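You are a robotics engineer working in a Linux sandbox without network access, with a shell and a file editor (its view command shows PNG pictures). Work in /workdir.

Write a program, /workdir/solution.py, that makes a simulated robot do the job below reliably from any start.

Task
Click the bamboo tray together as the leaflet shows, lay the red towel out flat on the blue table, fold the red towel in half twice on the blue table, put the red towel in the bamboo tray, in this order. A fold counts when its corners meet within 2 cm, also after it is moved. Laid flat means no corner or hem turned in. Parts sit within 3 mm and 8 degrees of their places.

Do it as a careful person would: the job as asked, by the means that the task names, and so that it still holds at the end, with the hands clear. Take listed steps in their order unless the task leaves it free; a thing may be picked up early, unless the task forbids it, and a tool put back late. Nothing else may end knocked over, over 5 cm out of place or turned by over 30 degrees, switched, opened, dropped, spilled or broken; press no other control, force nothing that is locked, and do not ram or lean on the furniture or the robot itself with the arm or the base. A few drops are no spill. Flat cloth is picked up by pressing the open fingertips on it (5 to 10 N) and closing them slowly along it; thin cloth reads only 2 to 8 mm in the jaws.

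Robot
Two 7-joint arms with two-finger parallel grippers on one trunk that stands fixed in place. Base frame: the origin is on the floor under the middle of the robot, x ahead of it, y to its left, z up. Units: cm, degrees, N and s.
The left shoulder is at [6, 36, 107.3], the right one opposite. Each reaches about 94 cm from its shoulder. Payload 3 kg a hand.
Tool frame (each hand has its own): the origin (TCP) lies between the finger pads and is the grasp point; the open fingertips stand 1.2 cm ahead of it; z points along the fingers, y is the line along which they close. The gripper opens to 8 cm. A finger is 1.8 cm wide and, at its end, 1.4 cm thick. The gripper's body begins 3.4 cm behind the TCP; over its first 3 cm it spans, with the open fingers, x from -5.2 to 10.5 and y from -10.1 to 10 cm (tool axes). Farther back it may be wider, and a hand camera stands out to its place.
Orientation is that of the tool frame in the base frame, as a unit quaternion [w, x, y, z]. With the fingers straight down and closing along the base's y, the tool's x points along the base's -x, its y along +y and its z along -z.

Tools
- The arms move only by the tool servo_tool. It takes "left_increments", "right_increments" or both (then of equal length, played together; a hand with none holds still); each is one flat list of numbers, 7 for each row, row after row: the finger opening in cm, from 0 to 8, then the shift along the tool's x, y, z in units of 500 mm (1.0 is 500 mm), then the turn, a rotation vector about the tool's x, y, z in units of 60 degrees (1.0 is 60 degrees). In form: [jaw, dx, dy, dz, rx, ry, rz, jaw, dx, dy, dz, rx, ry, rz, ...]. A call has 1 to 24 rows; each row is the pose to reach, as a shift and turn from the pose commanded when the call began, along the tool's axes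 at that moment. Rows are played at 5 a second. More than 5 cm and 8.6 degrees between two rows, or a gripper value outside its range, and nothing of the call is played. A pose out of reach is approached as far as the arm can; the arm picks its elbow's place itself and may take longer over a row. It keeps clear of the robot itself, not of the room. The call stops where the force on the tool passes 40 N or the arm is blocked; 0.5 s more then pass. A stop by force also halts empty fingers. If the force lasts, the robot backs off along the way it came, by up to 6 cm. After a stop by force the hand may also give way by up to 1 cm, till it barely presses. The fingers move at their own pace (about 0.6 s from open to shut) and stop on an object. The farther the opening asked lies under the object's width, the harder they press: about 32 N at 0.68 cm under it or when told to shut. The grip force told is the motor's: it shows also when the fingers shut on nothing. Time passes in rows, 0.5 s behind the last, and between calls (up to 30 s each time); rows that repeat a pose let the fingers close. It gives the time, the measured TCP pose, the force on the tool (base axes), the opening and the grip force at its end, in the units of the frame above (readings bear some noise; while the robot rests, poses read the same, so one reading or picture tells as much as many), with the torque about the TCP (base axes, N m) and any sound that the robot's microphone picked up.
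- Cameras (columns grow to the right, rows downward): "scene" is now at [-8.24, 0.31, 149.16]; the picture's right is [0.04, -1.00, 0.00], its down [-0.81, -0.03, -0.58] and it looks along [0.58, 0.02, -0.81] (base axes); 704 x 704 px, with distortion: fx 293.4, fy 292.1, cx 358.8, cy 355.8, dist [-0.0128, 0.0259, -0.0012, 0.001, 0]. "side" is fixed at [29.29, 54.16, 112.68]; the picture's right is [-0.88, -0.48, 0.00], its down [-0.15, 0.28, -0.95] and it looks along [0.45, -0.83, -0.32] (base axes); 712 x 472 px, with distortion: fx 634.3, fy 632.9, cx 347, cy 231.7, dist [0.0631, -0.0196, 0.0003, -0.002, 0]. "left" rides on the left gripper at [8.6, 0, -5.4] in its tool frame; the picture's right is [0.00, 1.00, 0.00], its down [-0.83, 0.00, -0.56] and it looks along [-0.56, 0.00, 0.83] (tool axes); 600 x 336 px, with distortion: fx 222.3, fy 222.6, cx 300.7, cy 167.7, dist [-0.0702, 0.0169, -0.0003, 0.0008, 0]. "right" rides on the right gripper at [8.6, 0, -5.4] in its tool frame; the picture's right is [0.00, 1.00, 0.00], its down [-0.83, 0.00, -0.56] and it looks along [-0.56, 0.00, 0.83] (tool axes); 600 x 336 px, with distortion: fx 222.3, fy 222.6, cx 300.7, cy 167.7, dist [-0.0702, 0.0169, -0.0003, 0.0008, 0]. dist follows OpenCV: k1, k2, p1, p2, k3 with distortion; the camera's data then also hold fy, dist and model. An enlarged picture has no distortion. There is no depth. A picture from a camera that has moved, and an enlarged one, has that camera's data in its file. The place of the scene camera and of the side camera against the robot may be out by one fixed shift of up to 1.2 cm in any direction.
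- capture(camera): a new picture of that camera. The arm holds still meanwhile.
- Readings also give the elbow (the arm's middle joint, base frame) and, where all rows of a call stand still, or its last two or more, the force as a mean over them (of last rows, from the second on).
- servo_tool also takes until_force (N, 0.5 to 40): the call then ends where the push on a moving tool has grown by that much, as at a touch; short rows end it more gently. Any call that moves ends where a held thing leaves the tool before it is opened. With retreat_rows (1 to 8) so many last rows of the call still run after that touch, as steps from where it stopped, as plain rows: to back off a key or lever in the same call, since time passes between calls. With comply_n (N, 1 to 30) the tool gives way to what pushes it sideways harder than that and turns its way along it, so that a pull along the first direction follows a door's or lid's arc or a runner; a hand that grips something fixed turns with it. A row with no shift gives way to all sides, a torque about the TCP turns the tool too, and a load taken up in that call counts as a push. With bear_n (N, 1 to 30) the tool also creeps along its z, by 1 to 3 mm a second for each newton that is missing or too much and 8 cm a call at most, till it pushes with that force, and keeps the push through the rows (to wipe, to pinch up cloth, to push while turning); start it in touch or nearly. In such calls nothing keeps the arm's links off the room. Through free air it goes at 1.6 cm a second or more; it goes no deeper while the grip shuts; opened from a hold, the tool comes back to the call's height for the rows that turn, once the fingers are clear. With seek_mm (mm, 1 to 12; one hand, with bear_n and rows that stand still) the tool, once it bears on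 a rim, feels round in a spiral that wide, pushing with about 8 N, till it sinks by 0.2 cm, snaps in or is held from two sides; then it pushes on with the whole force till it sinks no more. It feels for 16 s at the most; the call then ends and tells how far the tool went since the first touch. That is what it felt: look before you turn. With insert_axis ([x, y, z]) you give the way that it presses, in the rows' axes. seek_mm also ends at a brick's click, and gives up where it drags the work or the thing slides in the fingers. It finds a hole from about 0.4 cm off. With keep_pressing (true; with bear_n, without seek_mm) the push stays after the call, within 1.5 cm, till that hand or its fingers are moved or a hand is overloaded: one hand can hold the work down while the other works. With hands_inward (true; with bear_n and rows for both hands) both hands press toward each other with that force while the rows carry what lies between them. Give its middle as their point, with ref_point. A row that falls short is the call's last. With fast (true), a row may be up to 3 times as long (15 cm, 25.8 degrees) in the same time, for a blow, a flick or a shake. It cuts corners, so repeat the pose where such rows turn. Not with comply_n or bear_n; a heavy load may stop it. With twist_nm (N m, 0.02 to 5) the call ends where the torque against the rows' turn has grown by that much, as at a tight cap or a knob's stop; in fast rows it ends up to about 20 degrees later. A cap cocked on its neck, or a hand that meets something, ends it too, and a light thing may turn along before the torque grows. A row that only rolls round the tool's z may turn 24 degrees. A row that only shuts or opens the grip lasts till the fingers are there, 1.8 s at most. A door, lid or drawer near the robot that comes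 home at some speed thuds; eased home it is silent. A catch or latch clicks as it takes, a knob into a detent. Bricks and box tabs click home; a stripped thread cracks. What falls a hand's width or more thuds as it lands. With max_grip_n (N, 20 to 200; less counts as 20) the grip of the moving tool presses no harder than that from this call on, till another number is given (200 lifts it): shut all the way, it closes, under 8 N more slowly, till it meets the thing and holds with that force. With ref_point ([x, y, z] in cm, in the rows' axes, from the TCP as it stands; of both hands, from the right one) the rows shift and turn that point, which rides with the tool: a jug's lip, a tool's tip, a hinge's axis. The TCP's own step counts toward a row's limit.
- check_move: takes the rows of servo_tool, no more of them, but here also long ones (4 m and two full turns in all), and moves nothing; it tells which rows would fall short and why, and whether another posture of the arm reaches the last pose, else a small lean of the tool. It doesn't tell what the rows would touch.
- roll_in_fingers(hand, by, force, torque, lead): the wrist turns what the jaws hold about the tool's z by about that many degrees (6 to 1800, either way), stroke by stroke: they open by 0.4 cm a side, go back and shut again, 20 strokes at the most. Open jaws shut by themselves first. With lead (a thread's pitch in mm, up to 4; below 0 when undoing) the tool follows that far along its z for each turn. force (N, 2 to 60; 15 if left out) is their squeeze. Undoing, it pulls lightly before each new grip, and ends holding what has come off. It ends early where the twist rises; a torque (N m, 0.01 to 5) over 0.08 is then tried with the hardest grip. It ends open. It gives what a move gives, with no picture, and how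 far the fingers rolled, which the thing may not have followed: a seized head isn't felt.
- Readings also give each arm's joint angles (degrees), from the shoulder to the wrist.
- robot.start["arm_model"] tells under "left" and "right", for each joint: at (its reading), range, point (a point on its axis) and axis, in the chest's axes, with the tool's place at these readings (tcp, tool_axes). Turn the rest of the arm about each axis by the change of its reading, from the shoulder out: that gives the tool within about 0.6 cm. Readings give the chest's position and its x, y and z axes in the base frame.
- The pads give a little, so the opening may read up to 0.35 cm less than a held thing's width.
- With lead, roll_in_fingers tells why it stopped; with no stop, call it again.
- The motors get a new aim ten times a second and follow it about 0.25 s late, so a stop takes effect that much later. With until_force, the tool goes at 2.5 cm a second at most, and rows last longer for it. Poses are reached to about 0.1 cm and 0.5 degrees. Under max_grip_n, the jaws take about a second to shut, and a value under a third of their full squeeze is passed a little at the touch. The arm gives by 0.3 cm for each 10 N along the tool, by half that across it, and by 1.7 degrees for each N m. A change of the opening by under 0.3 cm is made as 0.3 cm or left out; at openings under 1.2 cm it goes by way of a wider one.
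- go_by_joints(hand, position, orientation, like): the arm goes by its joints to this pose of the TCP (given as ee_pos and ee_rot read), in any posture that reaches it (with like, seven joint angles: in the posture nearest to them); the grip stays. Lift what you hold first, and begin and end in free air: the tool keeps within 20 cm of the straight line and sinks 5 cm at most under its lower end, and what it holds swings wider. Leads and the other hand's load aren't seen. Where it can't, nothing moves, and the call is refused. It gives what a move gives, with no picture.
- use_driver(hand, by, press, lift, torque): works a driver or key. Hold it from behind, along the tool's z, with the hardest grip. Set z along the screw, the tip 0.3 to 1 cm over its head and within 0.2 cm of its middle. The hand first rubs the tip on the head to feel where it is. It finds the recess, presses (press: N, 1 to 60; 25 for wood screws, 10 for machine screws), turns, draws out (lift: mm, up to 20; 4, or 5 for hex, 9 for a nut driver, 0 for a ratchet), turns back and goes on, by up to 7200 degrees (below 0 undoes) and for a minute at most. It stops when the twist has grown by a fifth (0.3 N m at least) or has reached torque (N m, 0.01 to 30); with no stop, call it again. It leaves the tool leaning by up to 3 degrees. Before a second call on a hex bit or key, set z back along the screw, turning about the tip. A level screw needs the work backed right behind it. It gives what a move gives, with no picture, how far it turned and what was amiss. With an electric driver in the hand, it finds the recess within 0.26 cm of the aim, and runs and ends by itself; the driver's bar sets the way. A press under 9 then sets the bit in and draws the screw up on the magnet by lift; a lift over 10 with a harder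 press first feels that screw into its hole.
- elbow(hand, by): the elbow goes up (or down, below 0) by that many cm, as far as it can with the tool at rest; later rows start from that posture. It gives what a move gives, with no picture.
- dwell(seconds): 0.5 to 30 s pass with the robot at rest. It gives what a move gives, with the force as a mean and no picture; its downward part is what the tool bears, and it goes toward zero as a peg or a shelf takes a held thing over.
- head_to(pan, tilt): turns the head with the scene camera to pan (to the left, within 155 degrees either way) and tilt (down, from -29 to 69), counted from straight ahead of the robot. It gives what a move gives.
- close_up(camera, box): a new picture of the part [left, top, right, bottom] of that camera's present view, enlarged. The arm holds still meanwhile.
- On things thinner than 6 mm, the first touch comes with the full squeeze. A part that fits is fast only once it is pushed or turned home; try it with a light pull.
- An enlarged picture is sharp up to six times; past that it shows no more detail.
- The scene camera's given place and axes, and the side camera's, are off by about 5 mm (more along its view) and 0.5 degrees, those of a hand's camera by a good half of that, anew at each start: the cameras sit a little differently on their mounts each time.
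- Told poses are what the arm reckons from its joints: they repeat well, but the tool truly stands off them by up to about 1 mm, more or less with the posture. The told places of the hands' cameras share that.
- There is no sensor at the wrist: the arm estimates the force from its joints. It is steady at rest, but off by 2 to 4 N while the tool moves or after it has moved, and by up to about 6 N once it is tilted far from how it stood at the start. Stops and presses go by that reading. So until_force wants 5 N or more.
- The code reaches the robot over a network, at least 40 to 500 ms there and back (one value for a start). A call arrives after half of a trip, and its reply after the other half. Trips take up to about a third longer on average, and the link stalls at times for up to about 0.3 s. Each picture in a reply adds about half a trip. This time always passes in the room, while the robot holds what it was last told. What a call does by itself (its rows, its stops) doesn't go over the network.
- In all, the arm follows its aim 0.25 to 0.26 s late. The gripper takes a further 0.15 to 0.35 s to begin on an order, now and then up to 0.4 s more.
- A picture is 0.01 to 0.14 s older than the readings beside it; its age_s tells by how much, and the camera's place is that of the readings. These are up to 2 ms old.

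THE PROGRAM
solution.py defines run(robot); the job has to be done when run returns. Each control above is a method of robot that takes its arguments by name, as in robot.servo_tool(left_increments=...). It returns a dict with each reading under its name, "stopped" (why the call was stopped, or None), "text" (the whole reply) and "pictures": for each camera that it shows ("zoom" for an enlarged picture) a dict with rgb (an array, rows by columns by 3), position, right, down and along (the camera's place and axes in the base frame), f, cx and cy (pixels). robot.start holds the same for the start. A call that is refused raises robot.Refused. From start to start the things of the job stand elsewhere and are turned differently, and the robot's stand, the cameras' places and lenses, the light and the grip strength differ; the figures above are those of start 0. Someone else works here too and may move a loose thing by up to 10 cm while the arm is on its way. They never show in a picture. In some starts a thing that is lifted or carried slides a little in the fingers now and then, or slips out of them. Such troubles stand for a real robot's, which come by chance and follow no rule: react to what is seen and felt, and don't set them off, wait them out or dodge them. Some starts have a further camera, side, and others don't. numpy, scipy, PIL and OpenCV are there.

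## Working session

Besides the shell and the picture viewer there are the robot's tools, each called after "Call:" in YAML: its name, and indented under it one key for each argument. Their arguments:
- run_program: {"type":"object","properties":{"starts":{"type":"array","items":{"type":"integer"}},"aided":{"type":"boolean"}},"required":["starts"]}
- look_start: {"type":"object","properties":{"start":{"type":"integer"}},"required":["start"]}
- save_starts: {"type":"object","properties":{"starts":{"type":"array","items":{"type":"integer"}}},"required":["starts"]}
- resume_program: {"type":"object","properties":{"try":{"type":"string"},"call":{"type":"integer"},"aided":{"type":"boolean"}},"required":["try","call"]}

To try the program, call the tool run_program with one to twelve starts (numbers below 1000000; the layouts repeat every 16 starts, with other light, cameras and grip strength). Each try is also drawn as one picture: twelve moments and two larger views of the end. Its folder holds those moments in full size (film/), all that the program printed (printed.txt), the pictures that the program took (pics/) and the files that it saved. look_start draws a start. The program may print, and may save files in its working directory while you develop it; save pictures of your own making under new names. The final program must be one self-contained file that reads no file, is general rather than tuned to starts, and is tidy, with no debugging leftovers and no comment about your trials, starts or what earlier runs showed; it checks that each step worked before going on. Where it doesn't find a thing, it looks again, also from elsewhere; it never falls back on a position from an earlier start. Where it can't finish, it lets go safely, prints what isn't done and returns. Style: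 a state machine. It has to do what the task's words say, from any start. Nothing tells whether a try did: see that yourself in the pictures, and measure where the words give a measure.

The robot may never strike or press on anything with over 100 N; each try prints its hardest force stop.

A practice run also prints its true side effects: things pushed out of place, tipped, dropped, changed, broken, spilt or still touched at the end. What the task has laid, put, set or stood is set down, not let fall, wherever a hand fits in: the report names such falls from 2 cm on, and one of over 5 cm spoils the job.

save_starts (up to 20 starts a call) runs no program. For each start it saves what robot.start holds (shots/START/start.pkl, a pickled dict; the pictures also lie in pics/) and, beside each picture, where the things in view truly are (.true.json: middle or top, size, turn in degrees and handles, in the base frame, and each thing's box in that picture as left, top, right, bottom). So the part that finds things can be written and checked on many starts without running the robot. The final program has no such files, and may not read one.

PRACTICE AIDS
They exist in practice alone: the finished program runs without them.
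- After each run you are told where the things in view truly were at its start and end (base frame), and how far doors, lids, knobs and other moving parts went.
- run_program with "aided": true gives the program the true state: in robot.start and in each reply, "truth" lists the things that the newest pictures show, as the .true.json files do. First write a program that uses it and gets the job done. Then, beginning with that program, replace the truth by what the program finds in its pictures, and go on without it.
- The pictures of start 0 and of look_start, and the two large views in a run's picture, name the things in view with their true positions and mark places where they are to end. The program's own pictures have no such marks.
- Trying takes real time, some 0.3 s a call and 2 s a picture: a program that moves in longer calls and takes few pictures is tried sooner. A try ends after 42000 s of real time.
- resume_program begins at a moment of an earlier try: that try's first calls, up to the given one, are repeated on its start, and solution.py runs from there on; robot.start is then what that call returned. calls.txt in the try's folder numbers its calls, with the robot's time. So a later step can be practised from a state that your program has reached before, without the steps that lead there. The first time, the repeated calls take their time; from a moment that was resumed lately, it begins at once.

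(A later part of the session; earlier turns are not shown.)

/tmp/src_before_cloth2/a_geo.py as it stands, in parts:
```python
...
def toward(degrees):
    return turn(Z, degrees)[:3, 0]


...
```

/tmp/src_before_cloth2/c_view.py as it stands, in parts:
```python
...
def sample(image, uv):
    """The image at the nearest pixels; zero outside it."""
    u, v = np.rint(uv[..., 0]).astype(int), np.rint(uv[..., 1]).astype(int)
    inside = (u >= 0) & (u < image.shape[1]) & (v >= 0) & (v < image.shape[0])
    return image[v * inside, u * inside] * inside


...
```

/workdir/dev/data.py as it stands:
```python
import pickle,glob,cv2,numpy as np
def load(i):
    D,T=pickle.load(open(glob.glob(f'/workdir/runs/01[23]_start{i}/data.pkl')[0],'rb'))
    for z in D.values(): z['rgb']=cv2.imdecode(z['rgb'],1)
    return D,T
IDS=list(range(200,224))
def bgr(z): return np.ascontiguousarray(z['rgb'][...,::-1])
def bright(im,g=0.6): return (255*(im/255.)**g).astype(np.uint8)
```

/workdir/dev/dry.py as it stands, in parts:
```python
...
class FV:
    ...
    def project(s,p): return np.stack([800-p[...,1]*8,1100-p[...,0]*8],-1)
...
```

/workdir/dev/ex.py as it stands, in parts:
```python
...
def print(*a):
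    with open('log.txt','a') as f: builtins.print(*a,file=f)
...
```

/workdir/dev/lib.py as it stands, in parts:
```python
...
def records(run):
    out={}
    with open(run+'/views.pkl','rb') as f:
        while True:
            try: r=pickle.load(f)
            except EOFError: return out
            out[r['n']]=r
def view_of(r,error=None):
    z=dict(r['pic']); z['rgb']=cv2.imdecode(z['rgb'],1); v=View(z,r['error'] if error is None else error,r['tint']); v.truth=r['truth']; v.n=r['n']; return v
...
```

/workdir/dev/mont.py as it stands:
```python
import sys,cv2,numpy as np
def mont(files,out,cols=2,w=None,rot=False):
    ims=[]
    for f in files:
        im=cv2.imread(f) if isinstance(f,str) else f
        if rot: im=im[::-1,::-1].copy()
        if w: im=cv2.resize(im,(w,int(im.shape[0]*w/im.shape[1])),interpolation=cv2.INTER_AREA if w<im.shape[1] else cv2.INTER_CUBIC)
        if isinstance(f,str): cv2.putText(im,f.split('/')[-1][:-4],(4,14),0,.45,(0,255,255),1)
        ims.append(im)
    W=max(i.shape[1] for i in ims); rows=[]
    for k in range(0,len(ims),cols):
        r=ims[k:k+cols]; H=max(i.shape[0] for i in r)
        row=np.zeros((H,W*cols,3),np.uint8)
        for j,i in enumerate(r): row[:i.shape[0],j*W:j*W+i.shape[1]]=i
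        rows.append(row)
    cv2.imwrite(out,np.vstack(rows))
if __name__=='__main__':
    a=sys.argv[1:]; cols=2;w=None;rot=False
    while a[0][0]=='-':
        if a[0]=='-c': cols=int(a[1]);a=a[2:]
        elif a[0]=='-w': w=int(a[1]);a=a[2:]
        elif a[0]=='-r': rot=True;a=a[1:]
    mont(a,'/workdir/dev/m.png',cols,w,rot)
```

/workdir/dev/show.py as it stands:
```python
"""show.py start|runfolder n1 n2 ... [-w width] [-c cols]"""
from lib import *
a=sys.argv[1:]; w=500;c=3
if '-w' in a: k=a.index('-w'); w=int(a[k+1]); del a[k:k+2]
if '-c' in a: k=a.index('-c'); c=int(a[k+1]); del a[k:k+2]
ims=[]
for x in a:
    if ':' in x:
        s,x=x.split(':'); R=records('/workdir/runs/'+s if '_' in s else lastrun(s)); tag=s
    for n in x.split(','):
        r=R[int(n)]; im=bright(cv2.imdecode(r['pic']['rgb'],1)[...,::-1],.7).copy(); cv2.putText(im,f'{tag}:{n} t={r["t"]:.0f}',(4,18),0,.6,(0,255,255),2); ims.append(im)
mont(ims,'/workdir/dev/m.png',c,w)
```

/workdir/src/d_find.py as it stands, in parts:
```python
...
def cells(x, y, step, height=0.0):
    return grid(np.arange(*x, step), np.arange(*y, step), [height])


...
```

```bash
cd /workdir && for s in 1 7; do echo "#### $s"; grep -v 'joints \[\]\|elbow' runs/021_start$s/log.txt | cut -c1-250 | grep -B7 -A8 TROUBLE | head -24; done;  for s in 9; do echo "#### $s"; grep -v 'joints \[\]\|elbow' runs/021_start$s/log.txt | cut -c1-220 | grep -B5 -A3 TROUBLE | head -60; done
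```

```text
#### 1
  25.6   grasp [0.03 3.33] [66.47 -9.28 78.7 ] [0. 0. 0.] 63.03
  39.8   close 9 1.45 [0.05 0.1  0.53] err [ 0.08 -0.07 -0.1 ] yaw -0.6 tilt 1/0.0
  39.8   grasp [0.03 3.4 ] [66.37 -9.22 78.7 ] [0. 0. 0.] 63.49
  46.1   gripped 1.20 39.10 [-0.9 -0.9  1.2]
  47.6 == align 0
  52.0   tray in view 10 1.67 [-0.    0.01 -0.01] err [ 0.05 -0.03 -0.07] yaw 0.4 tilt 0/0.0
  54.3      ! {} ['heard: thud', 'stopped in row 5 (right hand): the held thing left the tool; the commanded pose is now the measured one'] [('right', array([2.13, 0.54]))] [('right', [47.24, -37.3, 86.83], [-13, 1, 11, 154, -1, 25, -74])]
  54.3 TROUBLE a hand was stopped on its way: stopped in row 5 (right hand): the held thing left the tool; the commanded pose is now the measured one
  54.3 == recover 0
  57.9 == find_parts 0
  57.9   tray in view 11 1.64 [0.11 0.03 0.02] err [ 0.16 -0.   -0.07] yaw 0.4 tilt 0/0.0
  57.9   seen 12 board 0.74 [105.16 -38.04  74.  ] False err [-55.44 -12.15   1.4 ] yaw -77.6 tilt 90/0.0
  57.9   seen 13 board 1.18 [ 50.6  -38.92  75.2 ] True err [ 0.05 -0.    0.13] yaw -0.7 tilt 90/90.0
  57.9 == draw_tray_near 0
  57.9   effort 0.00
  57.9 == pick 0
#### 7
  26.4   grasp [0.31 2.06] [71.87 -5.32 78.7 ] [ 2.68 -7.54  0.  ] 84.61
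  41.4   close 9 1.56 [-0.04 -0.02 -0.05] err [ 0.05 -0.02  0.  ] yaw -0.5 tilt 0/0.0
  41.4   grasp [0.31 2.04] [71.9  -5.35 78.7 ] [ 2.68 -7.54  0.  ] 84.59
  47.9   gripped 1.22 43.00 [ 0.3  0.8 -0.2]
  49.4 == align 0
  55.0   tray in view 10 1.63 [-0.03  0.01 -0.03] err [-0.01 -0.01 -0.07] yaw 0.0 tilt 0/0.0
  57.8      ! {} ['heard: thud', 'stopped in row 6 (right hand): the held thing left the tool; the commanded pose is now the measured one'] [] 
  57.8 TROUBLE a hand was stopped on its way: stopped in row 6 (right hand): the held thing left the tool; the commanded pose is now the measured one
  57.8 == recover 0
  60.5 == find_parts 0
  60.5   tray in view 11 1.59 [ 0.01  0.12 -0.02] err [-0.    0.1  -0.07] yaw 0.0 tilt 0/0.0
  60.5   seen 12 board 0.65 [108.08 -39.77  74.  ] False err [-53.97  -0.55  -0.6 ] yaw -20.6 tilt 0/0.0
  60.5   seen 12 block 0.86 [62.74 -2.89 74.  ] False err [-0.04  0.12  0.  ] yaw -1.1 tilt 0/0.0
  60.5   seen 13 board 0.86 [ 52.04 -26.31  75.2 ] True err [-2.96 -2.    0.02] yaw -0.9 tilt 0/90.0
  60.5   seen 14 board 0.68 [108.96 -39.94  74.  ] False err [-54.85  -0.93  -0.6 ] yaw -21.0 tilt 0/0.0
  83.7   seen 16 board 0.74 [89.86 20.33 74.  ] False err [59.77 -2.46 -0.6 ] yaw 49.1 tilt 0/0.0
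#### 9
 122.0   close 17 1.17 [ 0.07 -0.05  0.78] err [0.01 0.15 0.  ] yaw 0.4 tilt 0/0.0
 122.0   grasp [0.01 1.92] [71.4  -8.95 77.7 ] [0. 0. 0.] -18.08
 129.4   gripped 1.20 42.40 [ 0.4 -1.   0. ]
 131.2 == align 1
 132.9      ! {} ['stopped in row 5 (right hand): the held thing left the tool; the commanded pose is now the measured one'] [('right', array([17.12, 63.17]))] [('right', [67.68, -14.82, 88.23], [-3, 34, 24, 104, -18, 46
 132.9 TROUBLE a hand was stopped on its way: stopped in row 5 (right hand): the held thing left the tool; the commanded pose is now the measured one
 132.9 == recover 1
 135.7 == find_parts 1
 135.7   tray in view 18 1.54 [-0.04 -0.42 -0.21] err [ 0.02  0.06 -0.07] yaw 0.4 tilt 0/0.0
--
 232.3   grasp [0.01 2.9 ] [51.6  -5.66 77.  ] [0. 0. 0.] -25.55
 239.7   gripped 1.32 43.10 [ 0.4 -1.6  0.7]
 241.4 == align 2
 245.6   tray in view 27 1.54 [ 0.04 -0.46  0.79] err [ 0.07  0.1  -0.07] yaw 0.2 tilt 0/0.0
 248.9      ! {} ['stopped in row 6 (right hand): the held thing left the tool; the commanded pose is now the measured one'] [] 
 248.9 TROUBLE a hand was stopped on its way: stopped in row 6 (right hand): the held thing left the tool; the commanded pose is now the measured one
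 248.9 == recover 2
 251.9 == find_parts 2
 251.9   tray in view 28 1.57 [-0.06  0.    0.01] err [ 0.01  0.11 -0.07] yaw 0.2 tilt 0/0.0
--
 325.7 == pick 3
 325.7   grasp [2.3  0.59] [ 61.74 -20.37  77.6 ] [32.    0.47  0.  ] -14.82
 336.5   close 37 1.33 [ 0.27 -0.    0.12] err [0.11 0.13 0.05] yaw -0.0 tilt 0/0.0
 336.5   grasp [2.29 0.59] [ 62.01 -20.37  77.6 ] [32.    0.54  0.  ] -14.62
 344.4   gripped 1.68 42.80 [-0.9 -1.2  0.2]
 345.9 TROUBLE the rail is not squarely in the fingers
 345.9 == recover 3
 348.8 == find_parts 3
 348.8   tray in view 38 1.54 [-0.04 -0.03  0.05] err [ 0.05  0.02 -0.07] yaw 0.0 tilt 0/0.0
--
 348.8 == pick 3
 348.8   grasp [2.29 0.59] [ 61.74 -20.39  77.6 ] [32.    0.48  0.  ] -14.79
 359.8   close 41 1.35 [-0.27 -0.02  0.13] err [-0.11 -0.13  0.05] yaw -0.0 tilt 0/0.0
 359.8   grasp [2.3  0.59] [ 62.01 -20.37  77.6 ] [32.    0.56  0.  ] -14.60
 367.8   gripped 1.68 43.00 [ 0.4 -0.1 -0.4]
 369.1 TROUBLE the rail is not squarely in the fingers
 369.1 == recover 3
 372.0 == find_parts 3
 372.0   tray in view 42 1.53 [-0.05 -0.03  0.06] err [ 0.05  0.02 -0.07] yaw 0.0 tilt 0/0.0
--
 372.0   effort 0.00
 372.0 == pick 3
 372.0   grasp [ 9.14 -0.59] [ 59.58 -20.16  76.4 ] [7.99 0.41 0.  ] -13.55
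 382.5   close 45 1.10 [-0.12 -0.    0.02] err [-0.07  0.08  0.01] yaw -0.3 tilt 94/94.0
 382.5   grasp [ 9.12 -0.58] [ 59.71 -20.15  76.4 ] [7.99 0.38 0.  ] -13.74
 388.5 TROUBLE the fingers do not get down round the rail
 388.5 == recover 3
 391.6 == find_parts 3
 391.6   tray in view 46 1.53 [-0.05 -0.03  0.05] err [ 0.04  0.02 -0.07] yaw 0.0 tilt 0/0.0
--
 391.6   effort 0.00
 391.6 == pick 3
 391.6   grasp [ 9.13 -0.59] [ 59.58 -20.16  76.4 ] [7.99 0.4  0.  ] -13.58
 401.8   close 49 1.09 [-0.15  0.    0.01] err [-0.1   0.08  0.04] yaw -0.2 tilt 94/94.0
 401.8   grasp [ 9.33 -0.61] [ 59.74 -20.12  76.4 ] [7.99 0.39 0.  ] -13.70
 407.8 TROUBLE the fingers do not get down round the rail
 407.8 == recover 3
 411.0 == find_parts 3
 411.0   tray in view 50 1.52 [-0.04 -0.03  0.05] err [ 0.05  0.02 -0.07] yaw 0.0 tilt 0/0.0
--
```

```bash
cd /workdir && python3 dev/show.py 021_start7:13,18 021_start1:13,14 021_start9:37,45 021_start0:16,20 021_start5:40 -w 600 -c 3 2>&1 | tail -3; cat src/c_view.py
```

```text
# ---------------------------------------------------------------- pictures

def ramp(value, zero, one):
    return np.clip((value - zero) / (one - zero), 0, 1)


def blur(image, sigma):
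    return cv2.GaussianBlur(image, (0, 0), sigma)


def disc(radius):
    return cv2.getStructuringElement(cv2.MORPH_ELLIPSE, (2 * int(radius) + 1,) * 2)


def sample(image, uv):
    """The image at the nearest pixels; zero outside it."""
    u, v = np.rint(uv[..., 0]).astype(int), np.rint(uv[..., 1]).astype(int)
    inside = (u >= 0) & (u < image.shape[1]) & (v >= 0) & (v < image.shape[0])
    return image[v * inside, u * inside] * inside


class View:
    """An undistorted picture with its camera's pose and its colours, relative to the table's."""

    def __init__(self, picture, error, tint=None):
        self.rgb = np.asarray(picture["rgb"], np.float32)
        self.f, self.centre = picture["f"], np.array([picture["cx"], picture["cy"]])
        self.told = shift(*picture["position"])
        self.told[:3, :3] = Rotation.from_matrix(
            np.transpose([picture["right"], picture["down"], picture["along"]])).as_matrix()
        self.camera = self.told @ motion(error)
        self.grains, self.strokes = {}, None
        logs = np.log(blur(self.rgb, 1.0) + 2)
        self.light = logs.mean(2)
        chroma = logs[..., :2] - logs[..., 1:]
        self.tint = self.table_tint(chroma) if tint is None else tint
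        self.red, self.yellow = (chroma - self.tint).astype(np.float32).transpose(2, 0, 1)

    def table_tint(self, chroma):
        """The table is the bluest of the large surfaces in front of the robot."""
        uv = self.project(grid(np.arange(45, 95, 0.7), np.arange(-60, 50, 0.7), [TOP]))
        found = np.stack([sample(blur(chroma[..., k], 2), uv) for k in (0, 1)], 1)
        found = found[found.any(1)]
        order = np.argsort(found.sum(1))
        return np.median(found[order[len(order) // 10:len(order) // 3]], 0)

    def project(self, points, camera=None):
        local = carry(inverse(self.camera if camera is None else camera), points)
        return local[..., :2] / np.maximum(local[..., 2:], 0.1) * self.f + self.centre

    def lift(self, uv, height):
        """Where the rays of these pixels meet the level plane at that height."""
        uv = np.asarray(uv, float)
        rays = np.concatenate([(uv - self.centre) / self.f, np.ones_like(uv[..., :1])], -1) @ self.camera[:3, :3].T
        return spot(self.camera) + rays * (height - self.camera[2, 3]) / np.minimum(rays[..., 2:], -0.02)

    def scale(self, point):
        """Pixels for each cm at a point."""
        return self.f / np.linalg.norm(point - spot(self.camera))

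    def colour(self, name, scale=8.0):
        """How well each pixel suits a material, from 0 to 1."""
        red, yellow = self.red, self.yellow
        if name == "table":
            return ramp(red + yellow, 0.34, 0.22)
        if name == "paper":
            return ramp(red + yellow, 0.15, 0.3)
        if name == "towel":
            return ramp(red - yellow, 0.35, 0.55)
        if name == "tray":
            return ramp(yellow, 0.2, 0.33) * ramp(red - yellow, 0.15, 0.0)
        if name == "board":
            return ramp(yellow, 0.1, 0.22) * ramp(red - yellow, -0.14, -0.04) * ramp(red - yellow, 0.5, 0.3)
        around = np.ones((int(5.5 * scale),) * 2, np.uint8)
        dark = cv2.morphologyEx(self.light, cv2.MORPH_BLACKHAT, around)
        if name == "rail":
            return ramp(dark, 0.35, 0.7) * ramp(red + yellow, 0.75, 0.5)
        return ramp(dark, 0.1, 0.35) * ramp(red + yellow, 0.22, 0.08)

    def grain(self, sigma):
        """Sharp edges (not soft shadows) as complex numbers of twice their angle, about 1 in size."""
        if not self.grains:
            logs = np.log(self.rgb + 8)
            logs += 1.5 * (logs - logs.mean(2, keepdims=True))
            fine, soft = ((cv2.Sobel(image, -1, 1, 0) + 1j * cv2.Sobel(image, -1, 0, 1)) / 8
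                          for image in (blur(logs, 1.0), blur(logs, 3.0)))
            size = np.sqrt((np.abs(fine) ** 2).mean(2))
            sharp = ramp(size - np.sqrt((np.abs(soft) ** 2).mean(2)) - np.median(size), 0, 0.015 + np.median(size))
            self.grains[0] = sharp * (fine ** 2).mean(2) / (size ** 2 + 1e-9)
        sigma = round(2 * sigma) / 2
        if sigma not in self.grains:
            field = self.grains[0]
            self.grains[sigma] = (blur(field.real, sigma) + 1j * blur(field.imag, sigma)) * np.hypot(1, sigma / 2)
        return self.grains[sigma]

    def lettering(self):
        """Thin strokes that are much lighter than their surroundings and not red."""
        if self.strokes is None:
            lighter = cv2.morphologyEx(self.light, cv2.MORPH_TOPHAT, disc(4))
            thin = ramp(lighter, 0.15, 0.35) * ramp(blur(self.red + self.yellow, 3), 0.45, 0.3)
            self.strokes = ramp(blur(thin, 2), 0.05, 0.35)
        return self.strokes

    def outline(self, shape, pose, camera=None, hidden_by=()):
        """The visible edge points of a shape (in its own frame), their pixels, outward normals and weights."""
        camera = self.camera if camera is None else camera
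        shown, weight = shape.seen_from(carry(inverse(pose), spot(camera)))
        points = shape.points[shown]
        world = carry(pose, points)
        uv = self.project(world, camera)
        ahead, out = (self.project(carry(pose, points + 0.01 * way[shown]), camera) - uv
                      for way in (shape.tangents, shape.one + shape.other))
        normals = ahead[:, ::-1] * [1, -1] / (np.linalg.norm(ahead, axis=1, keepdims=True) + 1e-9)
        normals[np.sum(normals * out, 1) < 0] *= -1
        keep = np.all((uv > 3) & (uv < np.array(self.rgb.shape[1::-1]) - 4), 1)
        for other, other_pose in hidden_by:
            for prism in other.prisms:
                keep &= ~prism.hides(carry(inverse(other_pose), world), carry(inverse(other_pose), spot(camera)))
        return points[keep], uv[keep], normals[keep], weight[keep]

    def edges_near(self, uv, normals, reach):
        """Offset along each normal to the likeliest edge within reach, and that edge's clearness (0 to 1)."""
        steps = np.arange(-np.ceil(reach) - 1.5, np.ceil(reach) + 1.6, 0.5)
        line = uv[:, None] + normals[:, None] * steps[:, None]
        profile = 0
        for side in (-1.5, 0, 1.5):
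            at = (line + side * normals[:, None, ::-1] * [1, -1]).astype(np.float32)
            profile = profile + cv2.remap(self.rgb, at, None, cv2.INTER_LINEAR, borderMode=cv2.BORDER_REPLICATE) / 3
        rise = profile[:, 3:] + profile[:, 2:-1] - profile[:, 1:-2] - profile[:, :-3]
        grey = rise.mean(2, keepdims=True)
        size = np.sqrt(grey[..., 0] ** 2 + 4 * ((rise - grey) ** 2).mean(2)) / (profile.mean((1, 2))[:, None] + 10)
        offsets = steps[2:-1] - 0.25
        before, here, after = size[:, :-2], size[:, 1:-1], size[:, 2:]
        merit = (here >= before) * (here > after) * here * np.exp(-0.7 * (offsets[1:-1] / reach) ** 2)
        best = np.arange(len(uv)), merit.argmax(1)
        fine = 0.25 * (after - before)[best] / np.maximum((2 * here - before - after)[best], 1e-9)
        return offsets[1:-1][best[1]] + np.clip(fine, -0.25, 0.25), ramp(here[best], 0.05, 0.25) * (merit[best] > 0)


def fit(model, spread, reaches=(6, 4, 2.5, 2)):
    """Adjust numbers, each with its prior spread, till outlines lie on the pictures' edges.

    model(numbers) lists (view, camera, shape, pose, hidden_by). Gives the numbers and, for each
    item, the share of its outline that lies on an edge.
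    """
    numbers = np.zeros(len(spread))
    for reach in (*reaches, None):
        marks = []
        for view, camera, shape, pose, hidden_by in model(numbers):
            points, uv, normals, weight = view.outline(shape, pose, camera, hidden_by)
            offset, clear = view.edges_near(uv, normals, reach or 2) if len(uv) else (weight, weight)
            marks.append((points, uv + normals * offset[:, None], normals, weight, offset, clear))
        if reach is None:
            return numbers, [np.sum(weight * clear * np.exp(-(offset / 1.5) ** 2)) / (weight.sum() + 3)
                             for *_, weight, offset, clear in marks]

        def misfit(trial):
            parts = [trial / spread]
            for (view, camera, _, pose, _), (points, goal, normals, weight, _, clear) in zip(model(trial), marks):
                miss = np.sum((view.project(carry(pose, points), camera) - goal) * normals, 1) / (0.3 * reach)
                parts.append(np.sign(miss) * np.sqrt(weight * clear * np.log1p(miss ** 2)))
            return np.concatenate(parts)

        numbers = least_squares(misfit, numbers, x_scale=spread, max_nfev=8).x


def slid(pose, numbers):
    """A pose shifted on the table and turned about the vertical through it."""
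    return placed(turn(Z, numbers[2]) @ pose, spot(pose) + [numbers[0], numbers[1], 0])


def settle(view, shape, pose, reach=0.5, hidden_by=()):
    """Fit a thing that rests on the table to one view."""
    wide = max(3.0, reach * view.scale(spot(pose)))
    numbers, _ = fit(lambda n: [(view, view.camera, shape, slid(pose, n), hidden_by)],
                              np.array([1.0, 1.0, 8.0]), (wide, (wide + 2) / 2, 2.5, 2))
    return slid(pose, numbers)


def likeness(view, shape, pose, shifts, grain, colour, band, hidden_by=()):
    """For each shift of the pose: edges along the outline, the colour within it, and none just outside."""
    points, _, normals, weight = view.outline(shape, pose, hidden_by=hidden_by)
    uv = view.project(carry(pose, points) + shifts[:, None])
    expected = weight * (normals[:, 0] - 1j * normals[:, 1]) ** 2 / (weight.sum() + 3)
    outer = weight == 1
    step = sample(colour, (uv - band * normals)[:, outer]) - sample(colour, (uv + band * normals)[:, outer])
    within = sample(colour, view.project(carry(pose, shape.core) + shifts[:, None]))
    score = (sample(grain, uv) @ expected).real + 0.4 * step.sum(1) / (outer.sum() + 3) + 0.4 * within.mean(1)
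    if shape.letters is not None:
        eye = unit(carry(inverse(pose), spot(view.camera)))
        text, blank = (sample(view.lettering(), view.project(carry(pose, strip * [1, np.sign(eye[1]), 1])
                                                             + shifts[:, None])).mean(1) for strip in shape.letters)
        score += 0.6 * ramp(abs(eye[1]), 0.1, 0.35) * (text - blank - 0.4)
    return score


def search(view, shape, poses, shifts, colour, step, count=4, hidden_by=(), free=1):
    """Try each pose at each shift (step apart) and fit the best few; gives the best pose and its score."""
    band = max(1.5, step * view.scale(spot(poses[0]) + shifts.mean(0)))
    grain, tried, fitted = view.grain(band / 2) * free, [], []
    for pose in poses:
        middle = shift(*shifts.mean(0)) @ pose
        score = likeness(view, shape, middle, shifts - shifts.mean(0), grain, colour, band, hidden_by)
        tried.append((score.max(), shift(*shifts[score.argmax()]) @ pose))
    starts = []
    for _, pose in sorted(tried, key=lambda item: -item[0]):
        if len(starts) < count and all(np.any(apart(pose, other) > [2 * step, 12]) for other in starts):
            starts.append(pose)
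            pose = settle(view, shape, pose, step, hidden_by)
            score = likeness(view, shape, pose, np.zeros((1, 3)), view.grain(1) * free, colour, 3, hidden_by)
            fitted.append((pose, score[0]))
    return max(fitted, key=lambda item: item[1])
```

View /workdir/dev/m.png

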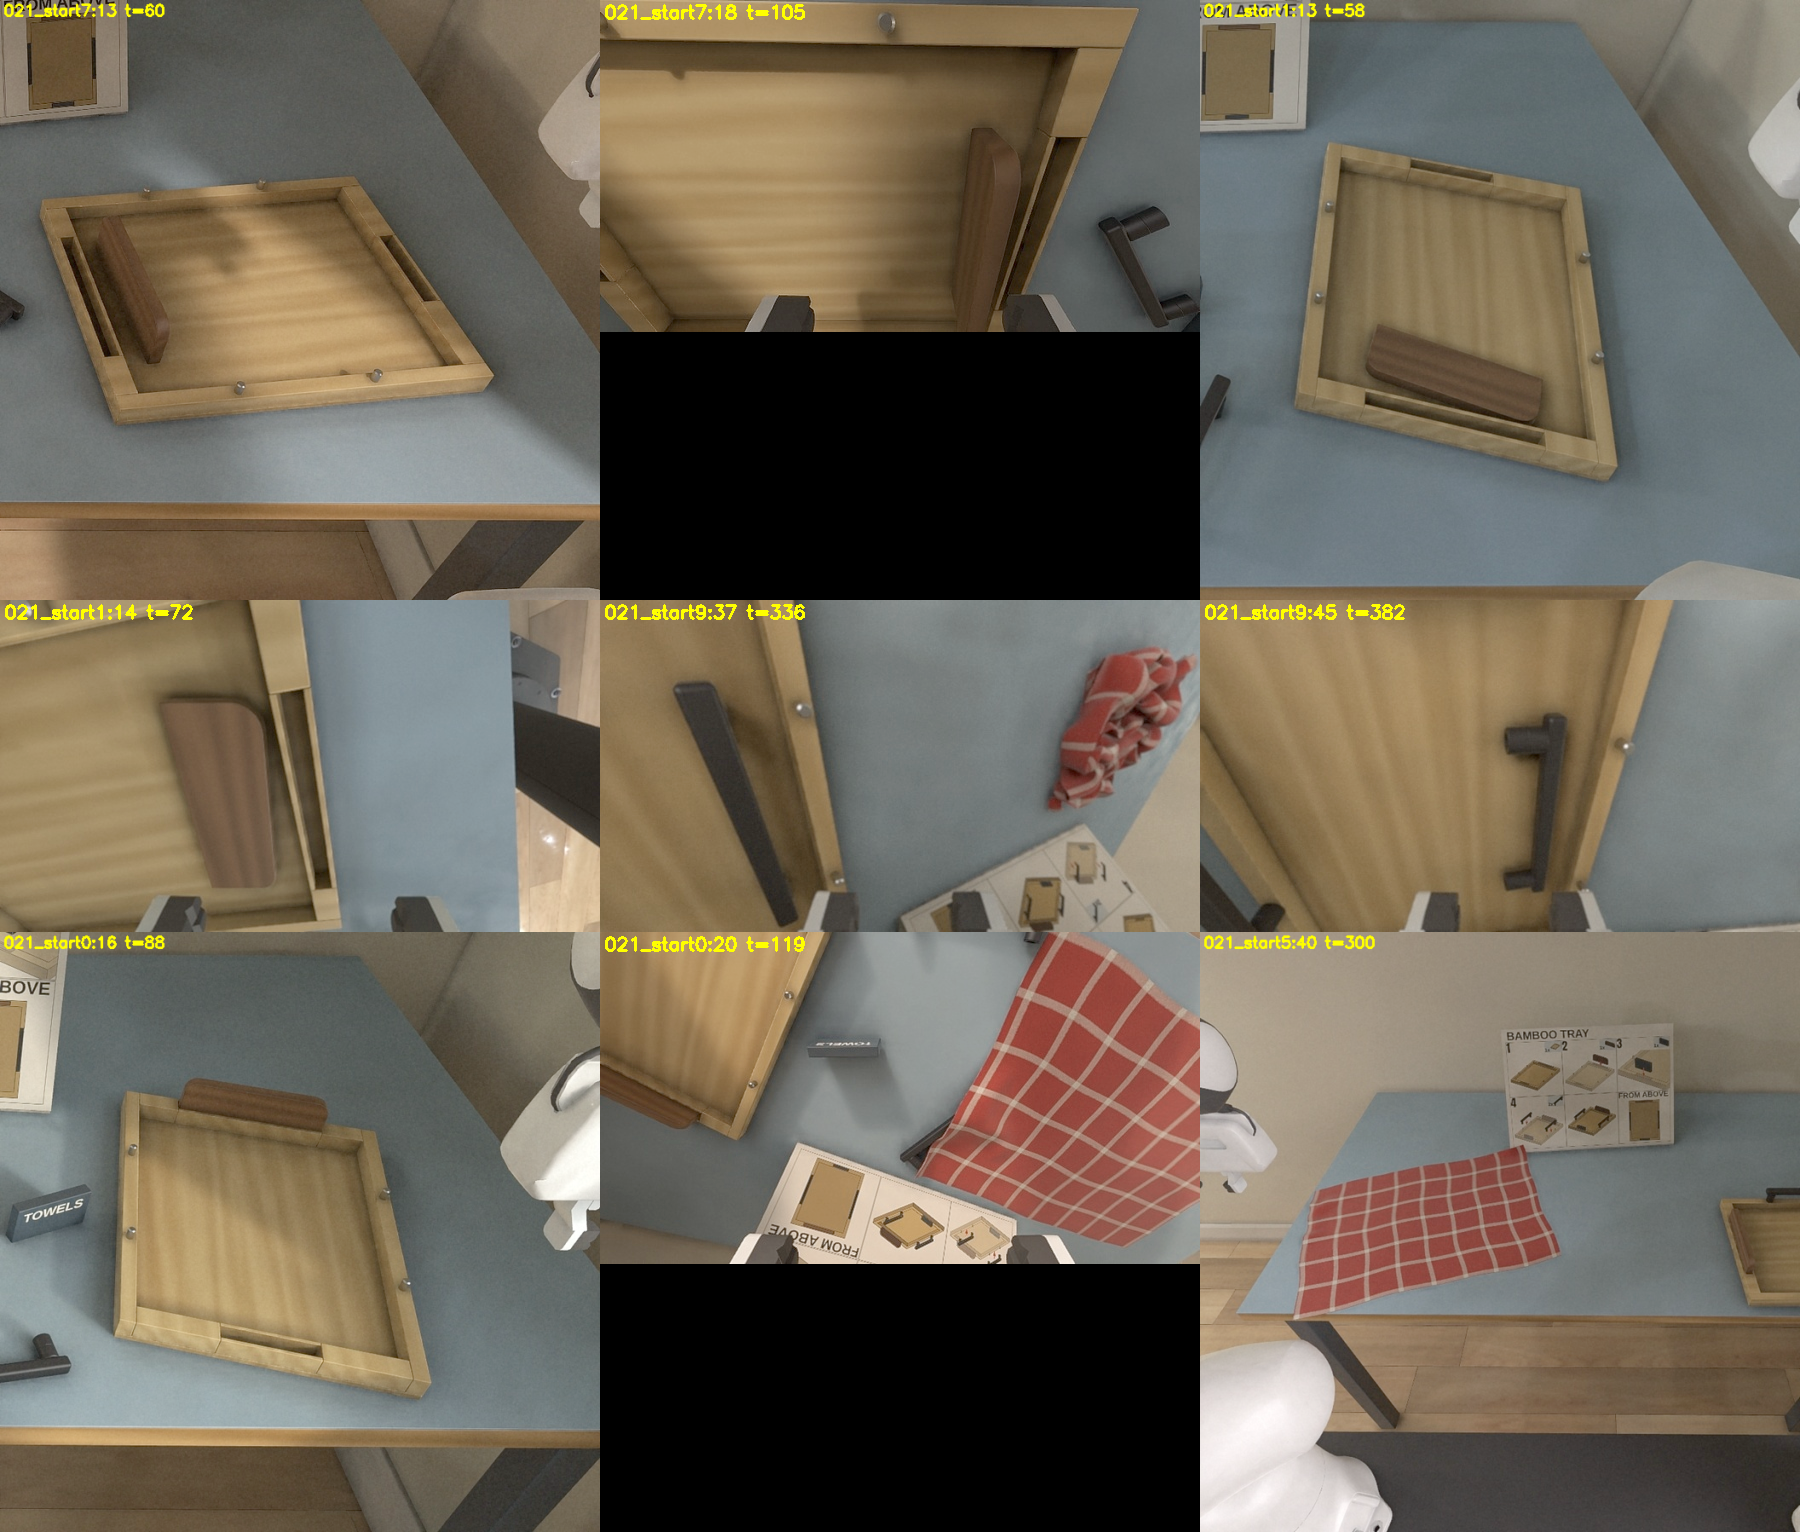

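```bash
cd /workdir && sed -n 1,200p src/b_shapes.py | tail -n 95; cd dev && cat > t25.py <<'E'
from lib import *
for run,ns in (('021_start7',(13,18)),('021_start1',(13,14)),('021_start9',(28,30,37,45,19,20)),('021_start0',(16,))):
    R=records('/workdir/runs/'+run)
    for n in ns:
        v=view_of(R[n]); out=[]
        for t in v.truth:
            if t['name'] in('back board','name block','black side rail','bamboo tray') and 'centre' in t:
                c=np.array(t['centre'],float)
                if t['name']=='bamboo tray': P=c*[1,1,0]+cells((-8,8),(-8,8),.5,74.6)
                elif t['name']=='black side rail': P=c+np.outer(np.linspace(-4,4,9),toward(t['yaw']+90))+[0,0,1.2*(t['tilt']<45)]
                else: P=c+np.outer(np.linspace(-2.5,2.5,9),toward(t['yaw']+90*0))*0
                uv=v.project(P)
                q=(10,50,90) if t['name']=='bamboo tray' else 50
                out.append('%s r%s y%s l%s'%(t['name'][-5:],*(np.round(np.percentile(sample(im,uv),q),2) for im in (v.red,v.yellow,v.light))))
        print(run,n,R[n]['camera'],' | '.join(out))
E
python3 t25.py
```

```text
        sides *= np.sign(np.sum(sides * (self.ring - self.middle), 1))[:, None]
        self.normals = np.array([unit(n) for n in (*sides, -self.along, self.along)])
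        self.offsets = np.sum(self.normals * [*self.ring, self.ring[0], self.ring[0] + self.along], 1)

    def edges(self):
        """Both ends of each edge and the normals of its two faces."""
        for k, a in enumerate(self.ring):
            b = self.ring[(k + 1) % len(self.ring)]
            yield a, b, self.normals[k], self.normals[-2]
            yield a + self.along, b + self.along, self.normals[k], self.normals[-1]
            yield b, b + self.along, self.normals[k], self.normals[(k + 1) % len(self.ring)]

    def distance(self, points):
        return (points @ self.normals.T - self.offsets).max(-1)

    def hides(self, points, eye):
        depth = points @ self.normals.T - self.offsets + 0.01
        rate = (eye - points) @ self.normals.T
        with np.errstate(divide="ignore", invalid="ignore"):
            cross = -depth / rate
        enter = np.where(rate < 0, cross, 0).max(1)
        leave = np.where(rate >= 0, cross, 1).min(1)
        return enter < leave


def box(x, y, z):
    return Prism([(x[0], y[0], z[0]), (x[1], y[0], z[0]), (x[1], y[1], z[0]), (x[0], y[1], z[0])],
                 (0, 0, z[1] - z[0]))


def post(x, y, radius, z, sides=18):
    return Prism([(x, y, z[0]) + radius * toward(a) for a in range(0, 360, 360 // sides)], (0, 0, z[1] - z[0]))


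class Shape:
    """A solid of prisms with points along its edges.

    marks are further outlines on its top; letters are points on its print and on the blank face below it.
    """

    def __init__(self, prisms, marks=(), letters=None, pitch=0.35):
        self.prisms, self.letters = prisms, letters
        edges = [edge for prism in prisms for edge in prism.edges()]
        edges += [(a, b, Z, Z) for mark in marks for a, b in zip(mark.ring, np.roll(mark.ring, -1, 0))]
        samples = []
        for a, b, one, other in edges:
            count = max(1, round(np.linalg.norm(b - a) / pitch))
            samples += [(a + (b - a) * (k + 0.5) / count, unit(b - a), one, other) for k in range(count)]
        self.points, self.tangents, self.one, self.other = np.array(samples).transpose(1, 0, 2)
        bend = np.sum(self.one * self.other, 1)
        self.sharp = (bend < 0.5) | (bend > 0.9999)
        self.low, self.high = self.points.min(0), self.points.max(0)
        self.middle = (prisms[0].corners.min(0) + prisms[0].corners.max(0)) / 2
        self.core = np.concatenate([(self.points[mine][::3] + prism.middle) / 2 for prism in prisms
                                    for mine in [prism.distance(self.points) < 0.01]])

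    def distance(self, points):
        return np.min([prism.distance(points) for prism in self.prisms], 0)

    def seen_from(self, eye):
        """Indices of the edge points that show, and their weights: outline counts more than creases."""
        one = np.sum((eye - self.points) * self.one, 1) > 0
        other = np.sum((eye - self.points) * self.other, 1) > 0
        weight = (one != other) + 0.4 * (one & other & self.sharp)
        shown = np.flatnonzero(weight)
        for prism in self.prisms if len(self.prisms) > 1 else ():
            shown = shown[~prism.hides(self.points[shown], eye)]
        return shown, weight[shown]


def rounded_board(length, thickness, height, radius):
    arc = [(length / 2 - radius, height - radius) + radius * toward(a)[:2] for a in np.linspace(0, 90, 6)]
    half = [(length / 2, 0), *arc]
    ring = half + [(-x, z) for x, z in reversed(half)]
    return Prism([(x, -thickness / 2, z) for x, z in ring], (0, thickness, 0))


# Each thing has x along its length, z up as it is to stand, and its origin under its middle.
TABLE = Shape([box((0, TABLE_SIZE[0]), (-TABLE_SIZE[1] / 2, TABLE_SIZE[1] / 2), (-0.01, 0))], pitch=2)
TRAY_BODY = box((-16.4, 16.4), (-12.4, 12.4), (0, RIM))
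TRAY_HOLLOWS = [box((-14.4, 14.4), (-11, 11), (RIM, 3)), box((14.75, 16.05), (-7.05, 7.05), (RIM, 3)),
                box((-16.05, -14.75), (-4.05, 4.05), (RIM, 3))]
TRAY = Shape([TRAY_BODY], TRAY_HOLLOWS, pitch=0.6)
TRAY_WITH_PINS = Shape([TRAY_BODY] + [post(x, y, 0.3, (RIM, RIM + 1), 8) for x in (6, -6) for y in (11.7, -11.7)],
                       TRAY_HOLLOWS)
TRAY_WALLS = Shape([box((x - 1, x + 1), (-12.4, 12.4), (0, RIM)) for x in (15.4, -15.4)]
                   + [box((-16.4, 16.4), (y - 0.7, y + 0.7), (0, RIM + 1)) for y in (11.7, -11.7)], pitch=0.6)
BEHIND_LEAFLET = Shape([Prism([(0, -21, 0), (15.1, -21, 26.4), (20, -21, 26.4), (20, -21, 0)], 42 * Y)], pitch=1.0)
LEAFLET = Shape([Prism([(0, -21, 0.2), (15.1, -21, 26.4), (15.4, -21, 26.2), (0.3, -21, 0)], 42 * Y)], pitch=1.5)
SHAPES = {
    "board": Shape([rounded_board(14, 1.2, 5.2, 1.5)]),
    "block": Shape([box((-4, 4), (-0.6, 0.6), (0, 4.2))],
                   letters=[grid(np.linspace(-3, 3, 13), [0.6], z) for z in ((2.75, 3.35), (0.8, 1.6))]),
    "rail": Shape([box((-7.35, 7.35), (-0.7, 0.7), (2.5, 3.5)), post(-6, 0, 0.8, (0, 2.55)), post(6, 0, 0.8, (0, 2.55))]),
}
021_start7 13 scene  tray r[0.29 0.32 0.36] y[0.45 0.48 0.56] l[4.12 4.68 4.86] | board r0.54 y0.6 l3.58 | block r0.0 y0.0 l0.0 |  rail r0.0 y0.0 l0.0 |  rail r0.0 y0.0 l0.0
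021_start7 18 right  tray r[0.29 0.32 0.35] y[0.44 0.48 0.53] l[4.13 4.61 4.73] | board r0.48 y0.71 l3.33 | block r0.0 y0.0 l0.0 |  rail r-0.02 y-0.03 l4.03 |  rail r0.0 y0.0 l0.0
021_start1 13 scene  tray r[0.33 0.34 0.37] y[0.47 0.5  0.53] l[4.1  4.41 4.5 ] | board r0.44 y0.46 l3.84 | block r0.0 y0.0 l0.0 |  rail r0.0 y0.0 l0.0 |  rail r0.0 y0.0 l0.0
021_start1 14 right  tray r[0.   0.33 0.36] y[0.   0.47 0.51] l[0.   4.59 4.69] | board r0.44 y0.39 l4.02 | block r0.0 y0.0 l0.0 |  rail r0.0 y0.0 l0.0 |  rail r0.0 y0.0 l0.0
021_start9 28 scene  tray r[0.32 0.35 0.37] y[0.46 0.53 0.57] l[3.98 4.14 4.29] | board r0.54 y0.53 l3.41 | block r0.12 y0.08 l4.62 |  rail r0.0 y0.0 l0.0 |  rail r0.18 y0.16 l3.0
021_start9 30 right  tray r[0. 0. 0.] y[ 0. -0. -0.] l[0. 0. 0.] | board r0.0 y0.0 l0.0 | block r0.0 y0.0 l0.0 |  rail r-0.01 y0.0 l3.98 |  rail r0.0 y0.0 l0.0
021_start9 37 right  tray r[0.   0.   0.34] y[0.   0.   0.51] l[0.   0.   4.38] | board r0.0 y0.0 l0.0 | block r0.0 y0.0 l0.0 |  rail r0.0 y0.0 l0.0 |  rail r0.19 y0.15 l3.19
021_start9 45 right  tray r[0.31 0.33 0.35] y[0.45 0.49 0.53] l[4.2  4.45 4.57] | board r0.0 y0.0 l0.0 | block r0.0 y0.0 l0.0 |  rail r0.0 y0.0 l0.0 |  rail r0.35 y0.53 l4.03
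021_start9 19 scene  tray r[0.33 0.35 0.37] y[0.49 0.53 0.57] l[4.08 4.22 4.36] | board r0.52 y0.67 l3.37 | block r-0.01 y0.02 l3.54 |  rail r-0.0 y0.01 l4.06 |  rail r0.17 y0.16 l3.18
021_start9 20 right  tray r[0.   0.   0.34] y[0.  0.  0.5] l[0.   0.   4.41] | board r0.5 y0.64 l3.48 | block r0.03 y-0.02 l3.63 |  rail r0.0 y0.0 l0.0 |  rail r0.0 y0.0 l0.0
021_start0 16 scene  tray r[0.32 0.34 0.36] y[0.48 0.51 0.55] l[4.38 4.65 4.82] | board r0.54 y0.55 l3.74 | block r0.13 y0.09 l4.96 |  rail r0.0 y0.0 l0.0 |  rail r0.0 y0.0 l0.0
```

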